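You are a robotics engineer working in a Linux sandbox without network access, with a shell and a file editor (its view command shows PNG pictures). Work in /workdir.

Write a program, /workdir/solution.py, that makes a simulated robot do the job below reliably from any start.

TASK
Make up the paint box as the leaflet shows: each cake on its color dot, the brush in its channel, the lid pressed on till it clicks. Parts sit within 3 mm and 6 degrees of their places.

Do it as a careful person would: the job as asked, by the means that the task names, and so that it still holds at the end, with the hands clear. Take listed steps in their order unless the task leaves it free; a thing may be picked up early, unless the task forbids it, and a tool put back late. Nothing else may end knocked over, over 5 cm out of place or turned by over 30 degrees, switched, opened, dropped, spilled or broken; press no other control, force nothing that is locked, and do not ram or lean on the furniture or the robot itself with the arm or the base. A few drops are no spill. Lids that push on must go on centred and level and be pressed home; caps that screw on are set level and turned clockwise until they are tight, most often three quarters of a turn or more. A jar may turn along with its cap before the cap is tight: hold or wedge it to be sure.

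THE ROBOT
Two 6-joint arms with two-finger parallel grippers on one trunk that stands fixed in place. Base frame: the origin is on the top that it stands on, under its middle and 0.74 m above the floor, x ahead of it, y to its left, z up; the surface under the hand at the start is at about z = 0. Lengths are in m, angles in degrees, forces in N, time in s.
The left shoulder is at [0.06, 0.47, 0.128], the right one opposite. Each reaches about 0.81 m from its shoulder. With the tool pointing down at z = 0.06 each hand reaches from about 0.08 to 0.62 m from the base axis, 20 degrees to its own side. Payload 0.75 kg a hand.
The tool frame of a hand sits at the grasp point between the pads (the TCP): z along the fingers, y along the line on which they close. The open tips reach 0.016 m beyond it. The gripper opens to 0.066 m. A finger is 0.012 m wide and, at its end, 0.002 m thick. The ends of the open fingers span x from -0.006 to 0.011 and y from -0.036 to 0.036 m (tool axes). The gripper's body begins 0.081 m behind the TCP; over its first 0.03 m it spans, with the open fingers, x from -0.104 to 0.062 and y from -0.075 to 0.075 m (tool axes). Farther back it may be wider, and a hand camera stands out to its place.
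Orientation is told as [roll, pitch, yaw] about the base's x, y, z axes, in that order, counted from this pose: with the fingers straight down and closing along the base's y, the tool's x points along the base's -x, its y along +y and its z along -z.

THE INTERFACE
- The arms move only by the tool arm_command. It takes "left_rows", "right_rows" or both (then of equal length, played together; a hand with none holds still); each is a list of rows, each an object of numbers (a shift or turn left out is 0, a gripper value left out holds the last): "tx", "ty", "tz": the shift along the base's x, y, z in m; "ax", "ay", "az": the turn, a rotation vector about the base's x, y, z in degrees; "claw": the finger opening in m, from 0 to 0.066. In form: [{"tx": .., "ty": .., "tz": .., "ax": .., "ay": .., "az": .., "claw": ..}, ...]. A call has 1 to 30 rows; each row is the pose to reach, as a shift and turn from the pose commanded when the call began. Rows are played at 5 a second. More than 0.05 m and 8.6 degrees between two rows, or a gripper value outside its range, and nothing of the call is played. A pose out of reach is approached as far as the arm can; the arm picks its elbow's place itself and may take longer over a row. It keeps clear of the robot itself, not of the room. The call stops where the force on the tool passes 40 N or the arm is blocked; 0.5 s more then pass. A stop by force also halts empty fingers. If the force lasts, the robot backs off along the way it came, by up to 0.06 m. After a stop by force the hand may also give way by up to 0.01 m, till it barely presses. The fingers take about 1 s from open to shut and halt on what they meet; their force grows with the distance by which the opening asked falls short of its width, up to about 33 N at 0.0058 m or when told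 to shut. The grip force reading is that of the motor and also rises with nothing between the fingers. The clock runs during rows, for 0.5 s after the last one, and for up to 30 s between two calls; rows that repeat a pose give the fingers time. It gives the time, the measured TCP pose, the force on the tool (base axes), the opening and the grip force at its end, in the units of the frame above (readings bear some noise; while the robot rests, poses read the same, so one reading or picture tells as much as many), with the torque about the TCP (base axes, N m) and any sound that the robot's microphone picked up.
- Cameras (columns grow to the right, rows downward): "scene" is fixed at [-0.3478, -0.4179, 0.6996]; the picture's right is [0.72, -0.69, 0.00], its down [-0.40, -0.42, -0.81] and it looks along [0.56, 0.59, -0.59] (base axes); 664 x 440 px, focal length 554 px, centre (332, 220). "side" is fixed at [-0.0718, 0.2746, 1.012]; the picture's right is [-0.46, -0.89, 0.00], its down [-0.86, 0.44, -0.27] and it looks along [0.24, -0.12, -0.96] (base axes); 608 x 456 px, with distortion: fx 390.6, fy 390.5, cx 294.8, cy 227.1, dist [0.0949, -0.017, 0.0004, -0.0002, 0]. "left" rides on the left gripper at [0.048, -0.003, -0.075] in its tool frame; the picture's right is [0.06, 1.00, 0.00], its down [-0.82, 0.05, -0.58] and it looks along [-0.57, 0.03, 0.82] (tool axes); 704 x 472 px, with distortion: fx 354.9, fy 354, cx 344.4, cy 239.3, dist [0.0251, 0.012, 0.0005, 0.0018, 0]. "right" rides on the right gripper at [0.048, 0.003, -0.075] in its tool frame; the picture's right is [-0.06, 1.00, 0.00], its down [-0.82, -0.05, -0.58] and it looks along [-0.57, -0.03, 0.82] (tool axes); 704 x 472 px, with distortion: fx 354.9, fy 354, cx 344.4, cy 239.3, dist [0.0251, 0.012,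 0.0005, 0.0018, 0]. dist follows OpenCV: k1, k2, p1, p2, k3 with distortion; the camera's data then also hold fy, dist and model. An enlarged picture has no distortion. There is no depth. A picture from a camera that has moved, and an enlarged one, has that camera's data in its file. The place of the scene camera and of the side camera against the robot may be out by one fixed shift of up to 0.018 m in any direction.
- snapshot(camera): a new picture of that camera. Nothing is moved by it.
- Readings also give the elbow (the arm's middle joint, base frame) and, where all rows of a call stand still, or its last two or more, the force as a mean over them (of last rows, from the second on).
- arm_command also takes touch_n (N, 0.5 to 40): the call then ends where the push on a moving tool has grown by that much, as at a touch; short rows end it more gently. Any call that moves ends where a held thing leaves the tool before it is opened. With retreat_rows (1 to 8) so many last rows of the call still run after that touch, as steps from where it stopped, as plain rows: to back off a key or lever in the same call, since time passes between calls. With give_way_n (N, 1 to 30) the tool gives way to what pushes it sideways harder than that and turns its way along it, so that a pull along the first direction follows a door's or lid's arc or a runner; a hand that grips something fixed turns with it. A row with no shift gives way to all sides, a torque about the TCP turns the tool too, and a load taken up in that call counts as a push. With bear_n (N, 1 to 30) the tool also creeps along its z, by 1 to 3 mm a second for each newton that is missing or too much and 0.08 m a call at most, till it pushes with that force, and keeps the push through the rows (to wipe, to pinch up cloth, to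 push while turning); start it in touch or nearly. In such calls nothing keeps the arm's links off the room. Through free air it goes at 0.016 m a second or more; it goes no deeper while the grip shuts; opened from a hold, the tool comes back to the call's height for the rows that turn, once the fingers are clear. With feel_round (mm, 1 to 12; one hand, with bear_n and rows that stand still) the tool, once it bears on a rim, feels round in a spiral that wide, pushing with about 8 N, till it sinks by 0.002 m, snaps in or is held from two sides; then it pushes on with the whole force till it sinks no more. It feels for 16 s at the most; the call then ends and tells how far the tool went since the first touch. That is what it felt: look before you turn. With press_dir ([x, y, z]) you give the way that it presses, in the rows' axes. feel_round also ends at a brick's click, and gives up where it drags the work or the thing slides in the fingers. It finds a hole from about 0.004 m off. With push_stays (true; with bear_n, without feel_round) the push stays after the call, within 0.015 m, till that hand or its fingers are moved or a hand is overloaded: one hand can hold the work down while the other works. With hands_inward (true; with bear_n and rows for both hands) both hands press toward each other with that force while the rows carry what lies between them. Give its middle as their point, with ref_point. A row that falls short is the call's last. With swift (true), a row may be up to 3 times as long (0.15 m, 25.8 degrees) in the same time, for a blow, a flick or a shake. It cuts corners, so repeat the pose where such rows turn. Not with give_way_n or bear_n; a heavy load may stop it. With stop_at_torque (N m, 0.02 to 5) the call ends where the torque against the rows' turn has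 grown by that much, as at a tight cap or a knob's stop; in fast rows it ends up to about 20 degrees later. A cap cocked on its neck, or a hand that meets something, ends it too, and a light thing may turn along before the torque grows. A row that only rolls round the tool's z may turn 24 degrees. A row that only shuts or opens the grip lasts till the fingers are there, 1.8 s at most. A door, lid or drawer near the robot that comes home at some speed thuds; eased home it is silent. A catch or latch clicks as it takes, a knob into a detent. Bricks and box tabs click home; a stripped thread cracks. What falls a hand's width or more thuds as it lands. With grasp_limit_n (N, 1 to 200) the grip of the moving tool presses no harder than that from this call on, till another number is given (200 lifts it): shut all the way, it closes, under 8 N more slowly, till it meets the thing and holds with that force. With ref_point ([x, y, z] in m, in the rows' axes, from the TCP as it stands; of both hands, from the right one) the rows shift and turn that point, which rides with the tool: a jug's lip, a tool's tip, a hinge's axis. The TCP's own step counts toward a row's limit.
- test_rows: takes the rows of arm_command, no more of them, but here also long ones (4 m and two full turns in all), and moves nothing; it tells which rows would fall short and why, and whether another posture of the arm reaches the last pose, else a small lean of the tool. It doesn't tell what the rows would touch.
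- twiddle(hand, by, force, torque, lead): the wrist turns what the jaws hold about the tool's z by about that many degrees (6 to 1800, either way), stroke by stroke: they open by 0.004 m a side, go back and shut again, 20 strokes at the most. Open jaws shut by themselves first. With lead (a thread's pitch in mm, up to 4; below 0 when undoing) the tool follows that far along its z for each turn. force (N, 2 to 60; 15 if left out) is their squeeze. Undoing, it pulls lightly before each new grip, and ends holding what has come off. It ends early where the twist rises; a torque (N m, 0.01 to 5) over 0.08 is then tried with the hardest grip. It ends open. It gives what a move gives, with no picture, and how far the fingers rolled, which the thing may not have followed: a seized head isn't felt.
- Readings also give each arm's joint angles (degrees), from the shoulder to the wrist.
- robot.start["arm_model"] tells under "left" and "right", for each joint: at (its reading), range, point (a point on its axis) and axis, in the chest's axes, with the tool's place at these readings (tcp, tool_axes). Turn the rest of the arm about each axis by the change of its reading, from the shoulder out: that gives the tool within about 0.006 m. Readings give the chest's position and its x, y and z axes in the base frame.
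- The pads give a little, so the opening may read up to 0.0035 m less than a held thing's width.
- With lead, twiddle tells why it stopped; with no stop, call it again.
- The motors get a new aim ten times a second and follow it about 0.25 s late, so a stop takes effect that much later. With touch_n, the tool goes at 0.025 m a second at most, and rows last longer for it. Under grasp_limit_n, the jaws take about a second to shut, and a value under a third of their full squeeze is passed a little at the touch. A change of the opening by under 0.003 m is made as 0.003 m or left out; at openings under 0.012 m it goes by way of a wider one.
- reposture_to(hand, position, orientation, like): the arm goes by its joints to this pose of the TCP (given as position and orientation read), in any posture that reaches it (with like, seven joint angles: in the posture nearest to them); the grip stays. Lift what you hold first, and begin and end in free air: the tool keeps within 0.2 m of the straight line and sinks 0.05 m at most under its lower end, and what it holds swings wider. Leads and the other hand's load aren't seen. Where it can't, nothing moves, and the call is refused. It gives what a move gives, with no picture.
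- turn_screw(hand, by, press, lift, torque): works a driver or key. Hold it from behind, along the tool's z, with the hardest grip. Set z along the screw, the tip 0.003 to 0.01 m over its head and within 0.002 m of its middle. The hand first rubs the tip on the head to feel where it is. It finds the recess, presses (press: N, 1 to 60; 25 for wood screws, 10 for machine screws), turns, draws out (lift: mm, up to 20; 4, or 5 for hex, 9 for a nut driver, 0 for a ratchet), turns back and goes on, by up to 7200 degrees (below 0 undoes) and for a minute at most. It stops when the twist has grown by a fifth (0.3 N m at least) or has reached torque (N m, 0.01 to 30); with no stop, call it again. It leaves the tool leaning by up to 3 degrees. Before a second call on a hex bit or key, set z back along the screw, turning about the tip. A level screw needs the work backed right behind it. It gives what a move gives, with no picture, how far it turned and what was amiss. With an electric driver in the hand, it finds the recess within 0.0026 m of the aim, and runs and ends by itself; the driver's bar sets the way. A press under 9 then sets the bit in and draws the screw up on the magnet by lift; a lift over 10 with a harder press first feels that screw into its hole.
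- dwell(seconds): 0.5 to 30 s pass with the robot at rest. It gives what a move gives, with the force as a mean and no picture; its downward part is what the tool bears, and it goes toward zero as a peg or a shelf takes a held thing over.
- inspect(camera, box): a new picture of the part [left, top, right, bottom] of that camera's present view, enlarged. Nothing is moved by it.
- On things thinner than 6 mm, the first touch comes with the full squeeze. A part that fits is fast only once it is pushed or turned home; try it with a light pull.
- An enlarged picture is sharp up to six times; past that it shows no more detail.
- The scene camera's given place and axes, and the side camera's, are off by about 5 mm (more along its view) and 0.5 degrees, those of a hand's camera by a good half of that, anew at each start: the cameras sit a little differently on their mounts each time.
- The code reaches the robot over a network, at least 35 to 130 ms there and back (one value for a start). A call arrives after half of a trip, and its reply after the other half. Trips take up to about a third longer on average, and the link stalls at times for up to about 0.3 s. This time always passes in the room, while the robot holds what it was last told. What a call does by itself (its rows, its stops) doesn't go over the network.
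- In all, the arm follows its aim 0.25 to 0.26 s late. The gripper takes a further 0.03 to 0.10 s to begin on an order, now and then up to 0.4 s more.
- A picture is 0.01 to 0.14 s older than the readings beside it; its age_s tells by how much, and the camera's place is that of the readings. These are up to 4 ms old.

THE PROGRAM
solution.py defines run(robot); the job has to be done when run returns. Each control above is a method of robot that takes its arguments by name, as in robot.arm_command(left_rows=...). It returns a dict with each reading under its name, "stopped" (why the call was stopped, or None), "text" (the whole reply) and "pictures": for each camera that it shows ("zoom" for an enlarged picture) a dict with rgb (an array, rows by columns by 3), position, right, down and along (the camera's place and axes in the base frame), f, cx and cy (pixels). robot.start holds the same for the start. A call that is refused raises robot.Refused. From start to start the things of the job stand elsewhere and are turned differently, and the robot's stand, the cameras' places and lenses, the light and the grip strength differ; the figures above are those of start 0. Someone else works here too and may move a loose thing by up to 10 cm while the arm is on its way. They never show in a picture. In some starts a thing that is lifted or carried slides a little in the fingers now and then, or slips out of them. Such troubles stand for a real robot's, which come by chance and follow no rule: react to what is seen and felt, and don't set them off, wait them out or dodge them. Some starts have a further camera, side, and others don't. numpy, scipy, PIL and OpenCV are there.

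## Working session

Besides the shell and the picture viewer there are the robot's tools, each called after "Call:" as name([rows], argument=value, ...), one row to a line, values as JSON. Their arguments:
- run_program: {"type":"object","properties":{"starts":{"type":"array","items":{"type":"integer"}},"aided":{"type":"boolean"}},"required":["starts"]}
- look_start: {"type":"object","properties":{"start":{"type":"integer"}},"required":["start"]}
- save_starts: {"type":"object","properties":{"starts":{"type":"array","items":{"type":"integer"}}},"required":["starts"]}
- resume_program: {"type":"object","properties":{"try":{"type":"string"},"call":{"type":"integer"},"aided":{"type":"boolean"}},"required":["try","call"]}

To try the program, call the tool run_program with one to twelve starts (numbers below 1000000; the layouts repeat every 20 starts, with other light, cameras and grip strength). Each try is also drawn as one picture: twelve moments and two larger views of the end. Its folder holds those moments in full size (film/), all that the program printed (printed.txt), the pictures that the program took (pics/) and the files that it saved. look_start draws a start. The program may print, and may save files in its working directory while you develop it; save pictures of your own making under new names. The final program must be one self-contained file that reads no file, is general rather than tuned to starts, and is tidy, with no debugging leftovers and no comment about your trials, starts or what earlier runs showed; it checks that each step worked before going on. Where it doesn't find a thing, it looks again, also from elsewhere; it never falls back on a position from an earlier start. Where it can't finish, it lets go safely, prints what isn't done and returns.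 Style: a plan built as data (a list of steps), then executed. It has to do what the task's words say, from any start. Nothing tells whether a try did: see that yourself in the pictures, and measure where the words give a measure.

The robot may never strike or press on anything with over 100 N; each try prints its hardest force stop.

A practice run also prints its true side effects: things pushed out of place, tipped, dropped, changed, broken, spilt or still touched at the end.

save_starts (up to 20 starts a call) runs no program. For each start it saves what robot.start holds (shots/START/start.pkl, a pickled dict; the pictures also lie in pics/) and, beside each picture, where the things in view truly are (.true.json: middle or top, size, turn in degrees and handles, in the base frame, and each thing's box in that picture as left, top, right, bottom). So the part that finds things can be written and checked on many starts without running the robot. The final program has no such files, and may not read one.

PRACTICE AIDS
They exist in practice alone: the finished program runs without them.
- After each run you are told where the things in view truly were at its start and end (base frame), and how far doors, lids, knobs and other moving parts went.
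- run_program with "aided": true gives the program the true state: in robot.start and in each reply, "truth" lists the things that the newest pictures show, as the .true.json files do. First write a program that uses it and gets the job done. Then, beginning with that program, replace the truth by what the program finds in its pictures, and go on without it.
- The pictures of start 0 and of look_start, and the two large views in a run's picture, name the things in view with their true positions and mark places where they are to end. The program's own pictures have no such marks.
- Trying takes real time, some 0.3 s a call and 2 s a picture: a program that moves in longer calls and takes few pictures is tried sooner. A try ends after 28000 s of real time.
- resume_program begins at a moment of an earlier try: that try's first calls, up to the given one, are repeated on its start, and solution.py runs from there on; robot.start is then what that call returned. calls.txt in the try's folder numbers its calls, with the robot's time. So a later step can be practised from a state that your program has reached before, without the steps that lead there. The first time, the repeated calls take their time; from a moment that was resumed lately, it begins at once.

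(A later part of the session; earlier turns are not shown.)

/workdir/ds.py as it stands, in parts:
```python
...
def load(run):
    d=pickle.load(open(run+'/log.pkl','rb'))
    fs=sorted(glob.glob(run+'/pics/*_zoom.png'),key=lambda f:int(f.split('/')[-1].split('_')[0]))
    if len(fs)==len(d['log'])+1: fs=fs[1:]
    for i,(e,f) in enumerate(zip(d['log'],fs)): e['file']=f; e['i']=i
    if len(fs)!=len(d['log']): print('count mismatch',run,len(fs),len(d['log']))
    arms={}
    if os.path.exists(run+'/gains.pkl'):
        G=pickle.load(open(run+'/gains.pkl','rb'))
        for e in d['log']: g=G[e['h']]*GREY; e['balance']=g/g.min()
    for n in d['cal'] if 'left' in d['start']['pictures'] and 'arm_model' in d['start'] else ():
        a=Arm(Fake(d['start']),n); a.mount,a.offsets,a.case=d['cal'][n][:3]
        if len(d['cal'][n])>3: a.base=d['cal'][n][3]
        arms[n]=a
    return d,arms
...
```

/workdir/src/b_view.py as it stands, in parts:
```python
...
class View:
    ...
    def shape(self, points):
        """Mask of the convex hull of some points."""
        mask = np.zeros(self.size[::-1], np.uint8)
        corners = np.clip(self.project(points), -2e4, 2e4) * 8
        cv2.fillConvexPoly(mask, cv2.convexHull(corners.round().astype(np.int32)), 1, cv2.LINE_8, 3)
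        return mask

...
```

Call:
run_program(starts=[210,211,212,213,214,215,216,217,218,219])

```text
start 210: the program ran to its end; ended at 992 s after 812 calls; force stops 0; side effects: none; picture: runs/042_start210/film.png
truly, at the start (base frame, m): paint cake middle [0.222, 0.279, 0.012], turned -8.0 degrees; paint cake middle [0.329, -0.32, 0.016], turned -107.0 degrees; paint cake middle [0.415, 0.213, 0.012], turned 38.0 degrees; paint cake middle [0.196, -0.168, 0.016], turned 111.0 degrees; paint cake middle [0.397, -0.335, 0.014], turned -22.0 degrees; paint cake middle [0.329, 0.153, 0.016], turned 15.0 degrees; paint cake middle [0.331, -0.273, 0.016], turned 83.0 degrees; paint cake middle [0.195, 0.127, 0.016], turned -95.0 degrees; paint cake middle [0.337, -0.205, 0.016], turned 49.0 degrees; paint cake middle [0.172, 0.182, 0.007], turned 168.0 degrees; paint cake middle [0.294, 0.291, 0.007], turned -25.0 degrees; paint brush middle [0.202, -0.03, 0.022], turned -90.0 degrees; paint case lid middle [0.363, -0.03, 0.018], turned -90.0 degrees; paint case middle [0.272, -0.03, 0.013], turned -90.0 degrees; paint kit board middle [0.297, -0.03, 0.011], turned -90.0 degrees; paint box leaflet middle [0.569, -0.111, 0.133], turned -97.0 degrees
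truly, at the end (base frame, m): paint cake middle [0.275, 0.082, 0.019], turned -90.0 degrees; paint cake middle [0.276, 0.058, 0.019], turned 90.0 degrees; paint cake middle [0.276, 0.034, 0.019], turned 90.0 degrees; paint cake middle [0.276, 0.01, 0.019], turned -90.0 degrees; paint cake middle [0.276, -0.014, 0.019], turned 91.0 degrees; paint cake middle [0.276, -0.039, 0.019], turned 91.0 degrees; paint cake middle [0.276, -0.062, 0.019], turned 91.0 degrees; paint cake middle [0.277, -0.086, 0.019], turned -89.0 degrees; paint cake middle [0.277, -0.11, 0.019], turned 90.0 degrees; paint cake middle [0.277, -0.134, 0.019], turned -90.0 degrees; paint cake middle [0.277, -0.158, 0.019], turned 91.0 degrees; paint brush middle [0.251, -0.039, 0.017], turned -90.0 degrees; paint case lid middle [0.269, -0.038, 0.021], turned -90.0 degrees; day cup middle [0.28, -0.403, 0.015], turned -90.0 degrees; day cup middle [0.21, -0.424, 0.015], turned -90.0 degrees; timer battery middle [0.36, -0.417, 0.029], turned -90.0 degrees
Trying to put the orange cake on its dot: the orange cake wasn't at its place any more
Done: the cakes and the brush are in, and the lid has clicked shut.

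start 211: the program ran to its end; ended at 1064 s after 892 calls; force stops 0; side effects: none; picture: runs/042_start211/film.png
truly, at the start (base frame, m): paint cake middle [0.139, 0.239, 0.007], turned 148.0 degrees; paint cake middle [0.293, -0.317, 0.016], turned -172.0 degrees; paint cake middle [0.17, 0.159, 0.011], turned 79.0 degrees; paint cake middle [0.188, -0.265, 0.016], turned 133.0 degrees; paint cake middle [0.176, -0.339, 0.007], turned 3.0 degrees; paint cake middle [0.415, 0.201, 0.013], turned -107.0 degrees; paint cake middle [0.244, -0.272, 0.016], turned -81.0 degrees; paint cake middle [0.397, 0.278, 0.012], turned 130.0 degrees; paint cake middle [0.337, -0.342, 0.012], turned 35.0 degrees; paint cake middle [0.334, 0.16, 0.016], turned 150.0 degrees; paint cake middle [0.173, 0.111, 0.011], turned 98.0 degrees; paint brush middle [0.202, -0.03, 0.022], turned -90.0 degrees; paint case lid middle [0.363, -0.03, 0.018], turned -90.0 degrees; paint case middle [0.272, -0.03, 0.013], turned -90.0 degrees; paint kit board middle [0.297, -0.03, 0.011], turned -90.0 degrees; paint box leaflet middle [0.589, 0.003, 0.133], turned -89.0 degrees
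truly, at the end (base frame, m): paint cake middle [0.277, 0.085, 0.019], turned 91.0 degrees; paint cake middle [0.277, 0.061, 0.019], turned 91.0 degrees; paint cake middle [0.277, 0.037, 0.019], turned -89.0 degrees; paint cake middle [0.277, 0.013, 0.019], turned -89.0 degrees; paint cake middle [0.278, -0.011, 0.019], turned 91.0 degrees; paint cake middle [0.278, -0.035, 0.019], turned -89.0 degrees; paint cake middle [0.278, -0.059, 0.019], turned 91.0 degrees; paint cake middle [0.279, -0.083, 0.019], turned 91.0 degrees; paint cake middle [0.279, -0.107, 0.019], turned 91.0 degrees; paint cake middle [0.279, -0.131, 0.019], turned -89.0 degrees; paint cake middle [0.279, -0.155, 0.019], turned -89.0 degrees; paint brush middle [0.254, -0.036, 0.017], turned -89.0 degrees; paint case lid middle [0.271, -0.035, 0.021], turned -89.0 degrees; day cup middle [0.28, -0.403, 0.015], turned -90.0 degrees; day cup middle [0.21, -0.424, 0.015], turned -90.0 degrees; timer battery middle [0.36, -0.417, 0.029], turned -90.0 degrees
Done: the cakes and the brush are in, and the lid has clicked shut.

start 212: the program ran to its end; ended at 858 s after 718 calls; force stops 0; side effects: none; picture: runs/042_start212/film.png
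truly, at the start (base frame, m): paint cake middle [0.275, 0.342, 0.007], turned -2.0 degrees; paint cake middle [0.358, -0.317, 0.016], turned -86.0 degrees; paint cake middle [0.175, 0.2, 0.007], turned -176.0 degrees; paint cake middle [0.238, -0.254, 0.016], turned 27.0 degrees; paint cake middle [0.165, -0.201, 0.01], turned 95.0 degrees; paint cake middle [0.398, 0.283, 0.011], turned -68.0 degrees; paint cake middle [0.218, -0.321, 0.016], turned 95.0 degrees; paint cake middle [0.312, 0.247, 0.016], turned -83.0 degrees; paint cake middle [0.376, -0.271, 0.016], turned 10.0 degrees; paint cake middle [0.24, 0.178, 0.016], turned -174.0 degrees; paint cake middle [0.36, 0.198, 0.016], turned -112.0 degrees; paint brush middle [0.202, -0.03, 0.022], turned -90.0 degrees; paint case lid middle [0.363, -0.03, 0.018], turned -90.0 degrees; paint case middle [0.272, -0.03, 0.013], turned -90.0 degrees; paint kit board middle [0.297, -0.03, 0.011], turned -90.0 degrees; paint box leaflet middle [0.582, -0.052, 0.133], turned -88.0 degrees
truly, at the end (base frame, m): paint cake middle [0.276, 0.086, 0.019], turned -89.0 degrees; paint cake middle [0.277, 0.062, 0.019], turned -89.0 degrees; paint cake middle [0.277, 0.039, 0.019], turned 91.0 degrees; paint cake middle [0.278, 0.014, 0.019], turned 91.0 degrees; paint cake middle [0.278, -0.01, 0.019], turned -89.0 degrees; paint cake middle [0.278, -0.034, 0.019], turned 91.0 degrees; paint cake middle [0.279, -0.057, 0.019], turned -89.0 degrees; paint cake middle [0.279, -0.081, 0.019], turned 91.0 degrees; paint cake middle [0.28, -0.105, 0.019], turned -89.0 degrees; paint cake middle [0.28, -0.129, 0.019], turned -89.0 degrees; paint cake middle [0.281, -0.154, 0.019], turned -89.0 degrees; paint brush middle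 [0.255, -0.034, 0.017], turned -89.0 degrees; paint case lid middle [0.272, -0.034, 0.021], turned -89.0 degrees; day cup middle [0.21, -0.424, 0.015], turned -90.0 degrees; day cup middle [0.28, -0.403, 0.015], turned -90.0 degrees; timer battery middle [0.36, -0.417, 0.029], turned -90.0 degrees
Done: the cakes and the brush are in, and the lid has clicked shut.

start 213: the program ran to its end; ended at 1152 s after 997 calls; force stops 0; side effects: none; picture: runs/042_start213/film.png
truly, at the start (base frame, m): paint cake middle [0.229, 0.245, 0.016], turned 5.0 degrees; paint cake middle [0.383, -0.334, 0.014], turned 169.0 degrees; paint cake middle [0.381, 0.281, 0.012], turned 122.0 degrees; paint cake middle [0.166, -0.181, 0.01], turned 73.0 degrees; paint cake middle [0.321, -0.344, 0.01], turned -71.0 degrees; paint cake middle [0.327, 0.284, 0.007], turned 96.0 degrees; paint cake middle [0.242, -0.343, 0.012], turned 155.0 degrees; paint cake middle [0.295, 0.185, 0.016], turned 54.0 degrees; paint cake middle [0.318, -0.252, 0.016], turned 86.0 degrees; paint cake middle [0.388, 0.231, 0.016], turned -73.0 degrees; paint cake middle [0.315, 0.132, 0.016], turned 103.0 degrees; paint brush middle [0.202, -0.03, 0.022], turned -90.0 degrees; paint case lid middle [0.363, -0.03, 0.018], turned -90.0 degrees; paint case middle [0.272, -0.03, 0.013], turned -90.0 degrees; paint kit board middle [0.297, -0.03, 0.011], turned -90.0 degrees; paint box leaflet middle [0.569, -0.106, 0.133], turned -85.0 degrees
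truly, at the end (base frame, m): paint cake middle [0.278, 0.091, 0.019], turned -90.0 degrees; paint cake middle [0.278, 0.067, 0.019], turned -90.0 degrees; paint cake middle [0.278, 0.043, 0.019], turned -90.0 degrees; paint cake middle [0.278, 0.019, 0.019], turned -90.0 degrees; paint cake middle [0.278, -0.005, 0.019], turned 91.0 degrees; paint cake middle [0.278, -0.029, 0.019], turned -90.0 degrees; paint cake middle [0.278, -0.053, 0.019], turned -90.0 degrees; paint cake middle [0.278, -0.077, 0.019], turned 91.0 degrees; paint cake middle [0.279, -0.101, 0.019], turned 91.0 degrees; paint cake middle [0.278, -0.125, 0.019], turned -90.0 degrees; paint cake middle [0.278, -0.149, 0.019], turned -90.0 degrees; paint brush middle [0.255, -0.03, 0.017], turned -90.0 degrees; paint case lid middle [0.271, -0.029, 0.021], turned -90.0 degrees; day cup middle [0.21, -0.424, 0.015], turned -90.0 degrees; day cup middle [0.28, -0.403, 0.015], turned -90.0 degrees; timer battery middle [0.36, -0.417, 0.029], turned -90.0 degrees
Trying to put the white cake on its dot: the white cake wasn't at its place any more
Trying to press the lid on till it clicks: the right hand was stopped: stopped in row 6 (right hand): the held thing left the tool; the commanded pose is now the measured one
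Done: the cakes and the brush are in, and the lid has clicked shut.

start 214: the program ran to its end; ended at 997 s after 791 calls; force stops 0; side effects: none; picture: runs/042_start214/film.png
truly, at the start (base frame, m): paint cake middle [0.195, 0.306, 0.016], turned -175.0 degrees; paint cake middle [0.27, -0.175, 0.016], turned 18.0 degrees; paint cake middle [0.253, 0.221, 0.016], turned 28.0 degrees; paint cake middle [0.342, -0.166, 0.016], turned 119.0 degrees; paint cake middle [0.319, -0.257, 0.016], turned 41.0 degrees; paint cake middle [0.207, 0.144, 0.016], turned -74.0 degrees; paint cake middle [0.383, -0.227, 0.016], turned 81.0 degrees; paint cake middle [0.42, 0.287, 0.011], turned -90.0 degrees; paint cake middle [0.429, -0.271, 0.01], turned -154.0 degrees; paint cake middle [0.203, -0.125, 0.016], turned -83.0 degrees; paint cake middle [0.172, 0.201, 0.011], turned -134.0 degrees; paint brush middle [0.202, 0.02, 0.022], turned -90.0 degrees; paint case lid middle [0.363, 0.02, 0.018], turned -90.0 degrees; paint kit board middle [0.297, 0.02, 0.011], turned -90.0 degrees; paint case middle [0.272, 0.02, 0.013], turned -90.0 degrees; paint box leaflet middle [0.589, 0.061, 0.133], turned -96.0 degrees
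truly, at the end (base frame, m): paint cake middle [0.275, 0.144, 0.019], turned 91.0 degrees; paint cake middle [0.276, 0.12, 0.019], turned -89.0 degrees; paint cake middle [0.276, 0.096, 0.019], turned -89.0 degrees; paint cake middle [0.276, 0.072, 0.019], turned 92.0 degrees; paint cake middle [0.278, 0.048, 0.019], turned -89.0 degrees; paint cake middle [0.278, 0.024, 0.019], turned -88.0 degrees; paint cake middle [0.278, 0.0, 0.019], turned -89.0 degrees; paint cake middle [0.279, -0.024, 0.019], turned 91.0 degrees; paint cake middle [0.279, -0.049, 0.019], turned -89.0 degrees; paint cake middle [0.28, -0.073, 0.019], turned 92.0 degrees; paint cake middle [0.28, -0.097, 0.019], turned -88.0 degrees; paint brush middle [0.254, 0.024, 0.017], turned -89.0 degrees; paint case lid middle [0.271, 0.023, 0.021], turned -89.0 degrees; day cup middle [0.21, -0.374, 0.015], turned -90.0 degrees; day cup middle [0.28, -0.353, 0.015], turned -90.0 degrees; day cup middle [0.28, -0.425, 0.015], turned -90.0 degrees
Trying to put the brown cake on its dot: the brown cake wasn't at its place any more
Done: the cakes and the brush are in, and the lid has clicked shut.

start 215: the program ran to its end; ended at 1002 s after 822 calls; force stops 0; side effects: none; picture: runs/042_start215/film.png
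truly, at the start (base frame, m): paint cake middle [0.112, 0.312, 0.007], turned 86.0 degrees; paint cake middle [0.314, -0.264, 0.016], turned -125.0 degrees; paint cake middle [0.342, 0.284, 0.007], turned -104.0 degrees; paint cake middle [0.394, -0.323, 0.016], turned -31.0 degrees; paint cake middle [0.309, 0.141, 0.016], turned -1.0 degrees; paint cake middle [0.36, -0.199, 0.016], turned 101.0 degrees; paint cake middle [0.237, 0.165, 0.016], turned 101.0 degrees; paint cake middle [0.183, -0.285, 0.014], turned -145.0 degrees; paint cake middle [0.288, 0.255, 0.016], turned 96.0 degrees; paint cake middle [0.334, 0.217, 0.016], turned 92.0 degrees; paint brush middle [0.202, -0.03, 0.022], turned -90.0 degrees; paint case lid middle [0.363, -0.03, 0.018], turned -90.0 degrees; paint case middle [0.272, -0.03, 0.013], turned -90.0 degrees; paint kit board middle [0.297, -0.03, 0.011], turned -90.0 degrees; paint box leaflet middle [0.558, 0.073, 0.133], turned -93.0 degrees; timer battery middle [0.36, -0.417, 0.029], turned -90.0 degrees
truly, at the end (base frame, m): paint cake middle [0.275, 0.089, 0.019], turned -89.0 degrees; paint cake middle [0.275, 0.065, 0.019], turned 91.0 degrees; paint cake middle [0.276, 0.041, 0.019], turned 91.0 degrees; paint cake middle [0.276, 0.017, 0.019], turned 91.0 degrees; paint cake middle [0.277, -0.007, 0.019], turned 91.0 degrees; paint cake middle [0.277, -0.032, 0.019], turned 91.0 degrees; paint cake middle [0.278, -0.055, 0.019], turned -89.0 degrees; paint cake middle [0.278, -0.079, 0.019], turned -89.0 degrees; paint cake middle [0.279, -0.103, 0.019], turned -89.0 degrees; paint cake middle [0.279, -0.127, 0.019], turned -88.0 degrees; paint cake middle [0.28, -0.151, 0.019], turned -89.0 degrees; paint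 brush middle [0.253, -0.032, 0.017], turned -88.0 degrees; paint case lid middle [0.27, -0.031, 0.021], turned -89.0 degrees; day cup middle [0.28, -0.403, 0.015], turned -90.0 degrees; day cup middle [0.21, -0.424, 0.015], turned -90.0 degrees; timer battery middle [0.36, -0.417, 0.029], turned -90.0 degrees
Done: the cakes and the brush are in, and the lid has clicked shut.

start 216: the program ran to its end; ended at 1009 s after 877 calls; force stops 0; side effects: none; picture: runs/042_start216/film.png
truly, at the start (base frame, m): paint cake middle [0.154, 0.323, 0.007], turned 52.0 degrees; paint cake middle [0.42, -0.266, 0.012], turned -57.0 degrees; paint cake middle [0.329, 0.274, 0.014], turned -30.0 degrees; paint cake middle [0.172, -0.246, 0.007], turned 3.0 degrees; paint cake middle [0.328, -0.206, 0.016], turned -56.0 degrees; paint cake middle [0.221, 0.206, 0.016], turned -143.0 degrees; paint cake middle [0.345, -0.337, 0.013], turned 47.0 degrees; paint cake middle [0.349, 0.213, 0.016], turned -158.0 degrees; paint cake middle [0.169, -0.333, 0.007], turned 42.0 degrees; paint cake middle [0.173, 0.151, 0.011], turned 127.0 degrees; paint cake middle [0.403, 0.256, 0.016], turned -118.0 degrees; paint brush middle [0.202, -0.03, 0.022], turned -90.0 degrees; paint case lid middle [0.363, -0.03, 0.018], turned -90.0 degrees; paint case middle [0.272, -0.03, 0.013], turned -90.0 degrees; paint kit board middle [0.297, -0.03, 0.011], turned -90.0 degrees; paint box leaflet middle [0.592, -0.026, 0.133], turned -87.0 degrees
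truly, at the end (base frame, m): paint cake middle [0.275, 0.085, 0.019], turned 91.0 degrees; paint cake middle [0.275, 0.061, 0.019], turned 91.0 degrees; paint cake middle [0.275, 0.037, 0.019], turned -89.0 degrees; paint cake middle [0.276, 0.013, 0.019], turned 91.0 degrees; paint cake middle [0.276, -0.011, 0.019], turned 91.0 degrees; paint cake middle [0.276, -0.035, 0.019], turned -89.0 degrees; paint cake middle [0.277, -0.059, 0.019], turned -89.0 degrees; paint cake middle [0.277, -0.083, 0.019], turned 91.0 degrees; paint cake middle [0.277, -0.107, 0.019], turned 91.0 degrees; paint cake middle [0.277, -0.131, 0.019], turned -89.0 degrees; paint cake middle [0.278, -0.155, 0.019], turned 91.0 degrees; paint brush middle [0.253, -0.035, 0.017], turned -89.0 degrees; paint case lid middle [0.27, -0.035, 0.021], turned -89.0 degrees; day cup middle [0.28, -0.403, 0.015], turned -90.0 degrees; day cup middle [0.21, -0.424, 0.015], turned -90.0 degrees; timer battery middle [0.36, -0.417, 0.029], turned -90.0 degrees
Trying to press the lid on till it clicks: the right hand was stopped: stopped in row 8 (right hand): the held thing left the tool; the commanded pose is now the measured one
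Done: the cakes and the brush are in, and the lid has clicked shut.

start 217: the program ran to its end; ended at 955 s after 845 calls; force stops 0; side effects: none; picture: runs/042_start217/film.png
truly, at the start (base frame, m): paint cake middle [0.203, 0.285, 0.011], turned -43.0 degrees; paint cake middle [0.277, -0.26, 0.016], turned 103.0 degrees; paint cake middle [0.298, 0.137, 0.016], turned 6.0 degrees; paint cake middle [0.388, -0.343, 0.011], turned 133.0 degrees; paint cake middle [0.36, -0.257, 0.016], turned -31.0 degrees; paint cake middle [0.404, 0.281, 0.007], turned 86.0 degrees; paint cake middle [0.201, -0.219, 0.016], turned -122.0 degrees; paint cake middle [0.419, 0.232, 0.012], turned -132.0 degrees; paint cake middle [0.177, -0.322, 0.01], turned 4.0 degrees; paint cake middle [0.209, 0.131, 0.016], turned 32.0 degrees; paint cake middle [0.35, 0.241, 0.016], turned -115.0 degrees; paint brush middle [0.202, -0.03, 0.022], turned -90.0 degrees; paint case lid middle [0.363, -0.03, 0.018], turned -90.0 degrees; paint case middle [0.272, -0.03, 0.013], turned -90.0 degrees; paint kit board middle [0.297, -0.03, 0.011], turned -90.0 degrees; paint box leaflet middle [0.578, -0.024, 0.133], turned -83.0 degrees
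truly, at the end (base frame, m): paint cake middle [0.275, 0.093, 0.019], turned -89.0 degrees; paint cake middle [0.275, 0.069, 0.019], turned 91.0 degrees; paint cake middle [0.276, 0.045, 0.019], turned -89.0 degrees; paint cake middle [0.277, 0.022, 0.019], turned -89.0 degrees; paint cake middle [0.277, -0.003, 0.019], turned -89.0 degrees; paint cake middle [0.278, -0.027, 0.019], turned -89.0 degrees; paint cake middle [0.278, -0.051, 0.019], turned -88.0 degrees; paint cake middle [0.279, -0.074, 0.019], turned 91.0 degrees; paint cake middle [0.279, -0.099, 0.019], turned 92.0 degrees; paint cake middle [0.28, -0.123, 0.019], turned 91.0 degrees; paint cake middle [0.28, -0.146, 0.019], turned -89.0 degrees; paint brush middle [0.254, -0.027, 0.017], turned -89.0 degrees; paint case lid middle [0.271, -0.027, 0.021], turned -89.0 degrees; day cup middle [0.21, -0.424, 0.015], turned -90.0 degrees; day cup middle [0.28, -0.403, 0.015], turned -90.0 degrees; timer battery middle [0.36, -0.417, 0.029], turned -90.0 degrees
Done: the cakes and the brush are in, and the lid has clicked shut.

start 218: the program ran to its end; ended at 974 s after 841 calls; force stops 0; side effects: none; picture: runs/042_start218/film.png
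truly, at the start (base frame, m): paint cake middle [0.247, 0.332, 0.016], turned 150.0 degrees; paint cake middle [0.389, -0.183, 0.016], turned -86.0 degrees; paint cake middle [0.332, 0.361, 0.016], turned 138.0 degrees; paint cake middle [0.316, -0.158, 0.016], turned 103.0 degrees; paint cake middle [0.183, -0.112, 0.015], turned 120.0 degrees; paint cake middle [0.312, 0.312, 0.016], turned -174.0 degrees; paint cake middle [0.212, -0.244, 0.01], turned 109.0 degrees; paint cake middle [0.362, 0.26, 0.016], turned -86.0 degrees; paint cake middle [0.268, -0.249, 0.007], turned -81.0 degrees; paint cake middle [0.296, 0.243, 0.016], turned 163.0 degrees; paint cake middle [0.237, 0.275, 0.016], turned -28.0 degrees; paint brush middle [0.202, 0.07, 0.022], turned -90.0 degrees; paint case lid middle [0.363, 0.07, 0.018], turned -90.0 degrees; paint box leaflet middle [0.536, -0.04, 0.133], turned -92.0 degrees; paint kit board middle [0.297, 0.07, 0.011], turned -90.0 degrees; paint case middle [0.272, 0.07, 0.013], turned -90.0 degrees
truly, at the end (base frame, m): paint cake middle [0.276, 0.203, 0.019], turned 91.0 degrees; paint cake middle [0.277, 0.179, 0.019], turned -89.0 degrees; paint cake middle [0.277, 0.155, 0.019], turned 91.0 degrees; paint cake middle [0.278, 0.131, 0.019], turned 91.0 degrees; paint cake middle [0.279, 0.107, 0.019], turned -89.0 degrees; paint cake middle [0.279, 0.083, 0.019], turned 91.0 degrees; paint cake middle [0.28, 0.059, 0.019], turned -89.0 degrees; paint cake middle [0.28, 0.035, 0.019], turned -89.0 degrees; paint cake middle [0.28, 0.011, 0.019], turned 91.0 degrees; paint cake middle [0.281, -0.013, 0.019], turned 91.0 degrees; paint cake middle [0.281, -0.037, 0.019], turned 91.0 degrees; paint brush middle [0.254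, 0.084, 0.017], turned -89.0 degrees; paint case lid middle [0.272, 0.083, 0.021], turned -89.0 degrees; day cup middle [0.21, -0.397, 0.015], turned -90.0 degrees; day cup middle [0.21, -0.324, 0.015], turned -90.0 degrees; day cup middle [0.28, -0.375, 0.015], turned -90.0 degrees
Trying to put the pink cake on its dot: the left hand met something on its way down
Done: the cakes and the brush are in, and the lid has clicked shut.

start 219: the program ran to its end; ended at 973 s after 838 calls; force stops 0; side effects: none; picture: runs/042_start219/film.png
truly, at the start (base frame, m): paint cake middle [0.18, 0.235, 0.013], turned 96.0 degrees; paint cake middle [0.178, -0.343, 0.007], turned 17.0 degrees; paint cake middle [0.306, 0.281, 0.012], turned 133.0 degrees; paint cake middle [0.247, -0.263, 0.016], turned 79.0 degrees; paint cake middle [0.386, -0.334, 0.014], turned -35.0 degrees; paint cake middle [0.355, 0.203, 0.016], turned -121.0 degrees; paint cake middle [0.324, -0.262, 0.016], turned -61.0 degrees; paint cake middle [0.283, 0.157, 0.016], turned -96.0 degrees; paint cake middle [0.183, -0.175, 0.014], turned -131.0 degrees; paint cake middle [0.285, 0.202, 0.016], turned -50.0 degrees; paint cake middle [0.4, 0.26, 0.016], turned 180.0 degrees; paint brush middle [0.202, -0.03, 0.022], turned -90.0 degrees; paint case lid middle [0.363, -0.03, 0.018], turned -90.0 degrees; paint kit board middle [0.297, -0.03, 0.011], turned -90.0 degrees; paint case middle [0.272, -0.03, 0.013], turned -90.0 degrees; paint box leaflet middle [0.557, -0.103, 0.133], turned -95.0 degrees
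truly, at the end (base frame, m): paint cake middle [0.274, 0.09, 0.019], turned 91.0 degrees; paint cake middle [0.275, 0.066, 0.019], turned -89.0 degrees; paint cake middle [0.275, 0.041, 0.019], turned 91.0 degrees; paint cake middle [0.276, 0.018, 0.019], turned 92.0 degrees; paint cake middle [0.276, -0.007, 0.019], turned -89.0 degrees; paint cake middle [0.277, -0.03, 0.019], turned 91.0 degrees; paint cake middle [0.277, -0.055, 0.019], turned 91.0 degrees; paint cake middle [0.278, -0.078, 0.019], turned -89.0 degrees; paint cake middle [0.278, -0.103, 0.019], turned -89.0 degrees; paint cake middle [0.279, -0.126, 0.019], turned 91.0 degrees; paint cake middle [0.279, -0.15, 0.019], turned 92.0 degrees; paint brush middle [0.252, -0.03, 0.017], turned -88.0 degrees; paint case lid middle [0.27, -0.031, 0.021], turned -89.0 degrees; day cup middle [0.28, -0.403, 0.015], turned -90.0 degrees; day cup middle [0.21, -0.424, 0.015], turned -90.0 degrees; timer battery middle [0.36, -0.417, 0.029], turned -90.0 degrees
Done: the cakes and the brush are in, and the lid has clicked shut.
```

```bash
cd /workdir && ls runs/042_start218/film | tail -4; cat mont.py; cat > lastpics.py <<'EOF'
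import sys,glob,cv2,numpy as np
ims=[]
for run in sorted(glob.glob(sys.argv[1])):
    fs=sorted(glob.glob(run+'/pics/*_zoom.png'),key=lambda f:int(f.split('/')[-1].split('_')[0]))
    im=cv2.imread(fs[-1]); h,w=im.shape[:2]; im=cv2.resize(im[:int(h*0.5)],(520,175)); cv2.putText(im,run.split('start')[1],(4,16),0,.6,(0,0,255),2); ims.append(im)
while len(ims)%3: ims.append(np.zeros_like(ims[0]))
cv2.imwrite('v/last.png',np.vstack([np.hstack(ims[i:i+3]) for i in range(0,len(ims),3)]))
EOF
python3 lastpics.py 'runs/042_*'
```

```text
08_618s.png
09_722s.png
10_844s.png
11_974s.png
import cv2,sys,numpy as np
def mont(files,out,cols=3,size=(664,440),label=True):
    ims=[]
    for f in files:
        im=cv2.imread(f) if isinstance(f,str) else f
        im=cv2.resize(im,size,interpolation=cv2.INTER_AREA if im.shape[1]>size[0] else cv2.INTER_CUBIC)
        if label and isinstance(f,str): cv2.putText(im,f.split('/')[-1][:-4],(3,14),0,0.5,(0,255,255),1)
        ims.append(im)
    while len(ims)%cols: ims.append(ims[0]*0)
    cv2.imwrite(out,np.vstack([np.hstack(ims[i:i+cols]) for i in range(0,len(ims),cols)]))
if __name__=='__main__':
    cols=int(sys.argv[2]); w=int(sys.argv[3])
    mont(sys.argv[4:],sys.argv[1],cols,(w,w*2//3))
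```

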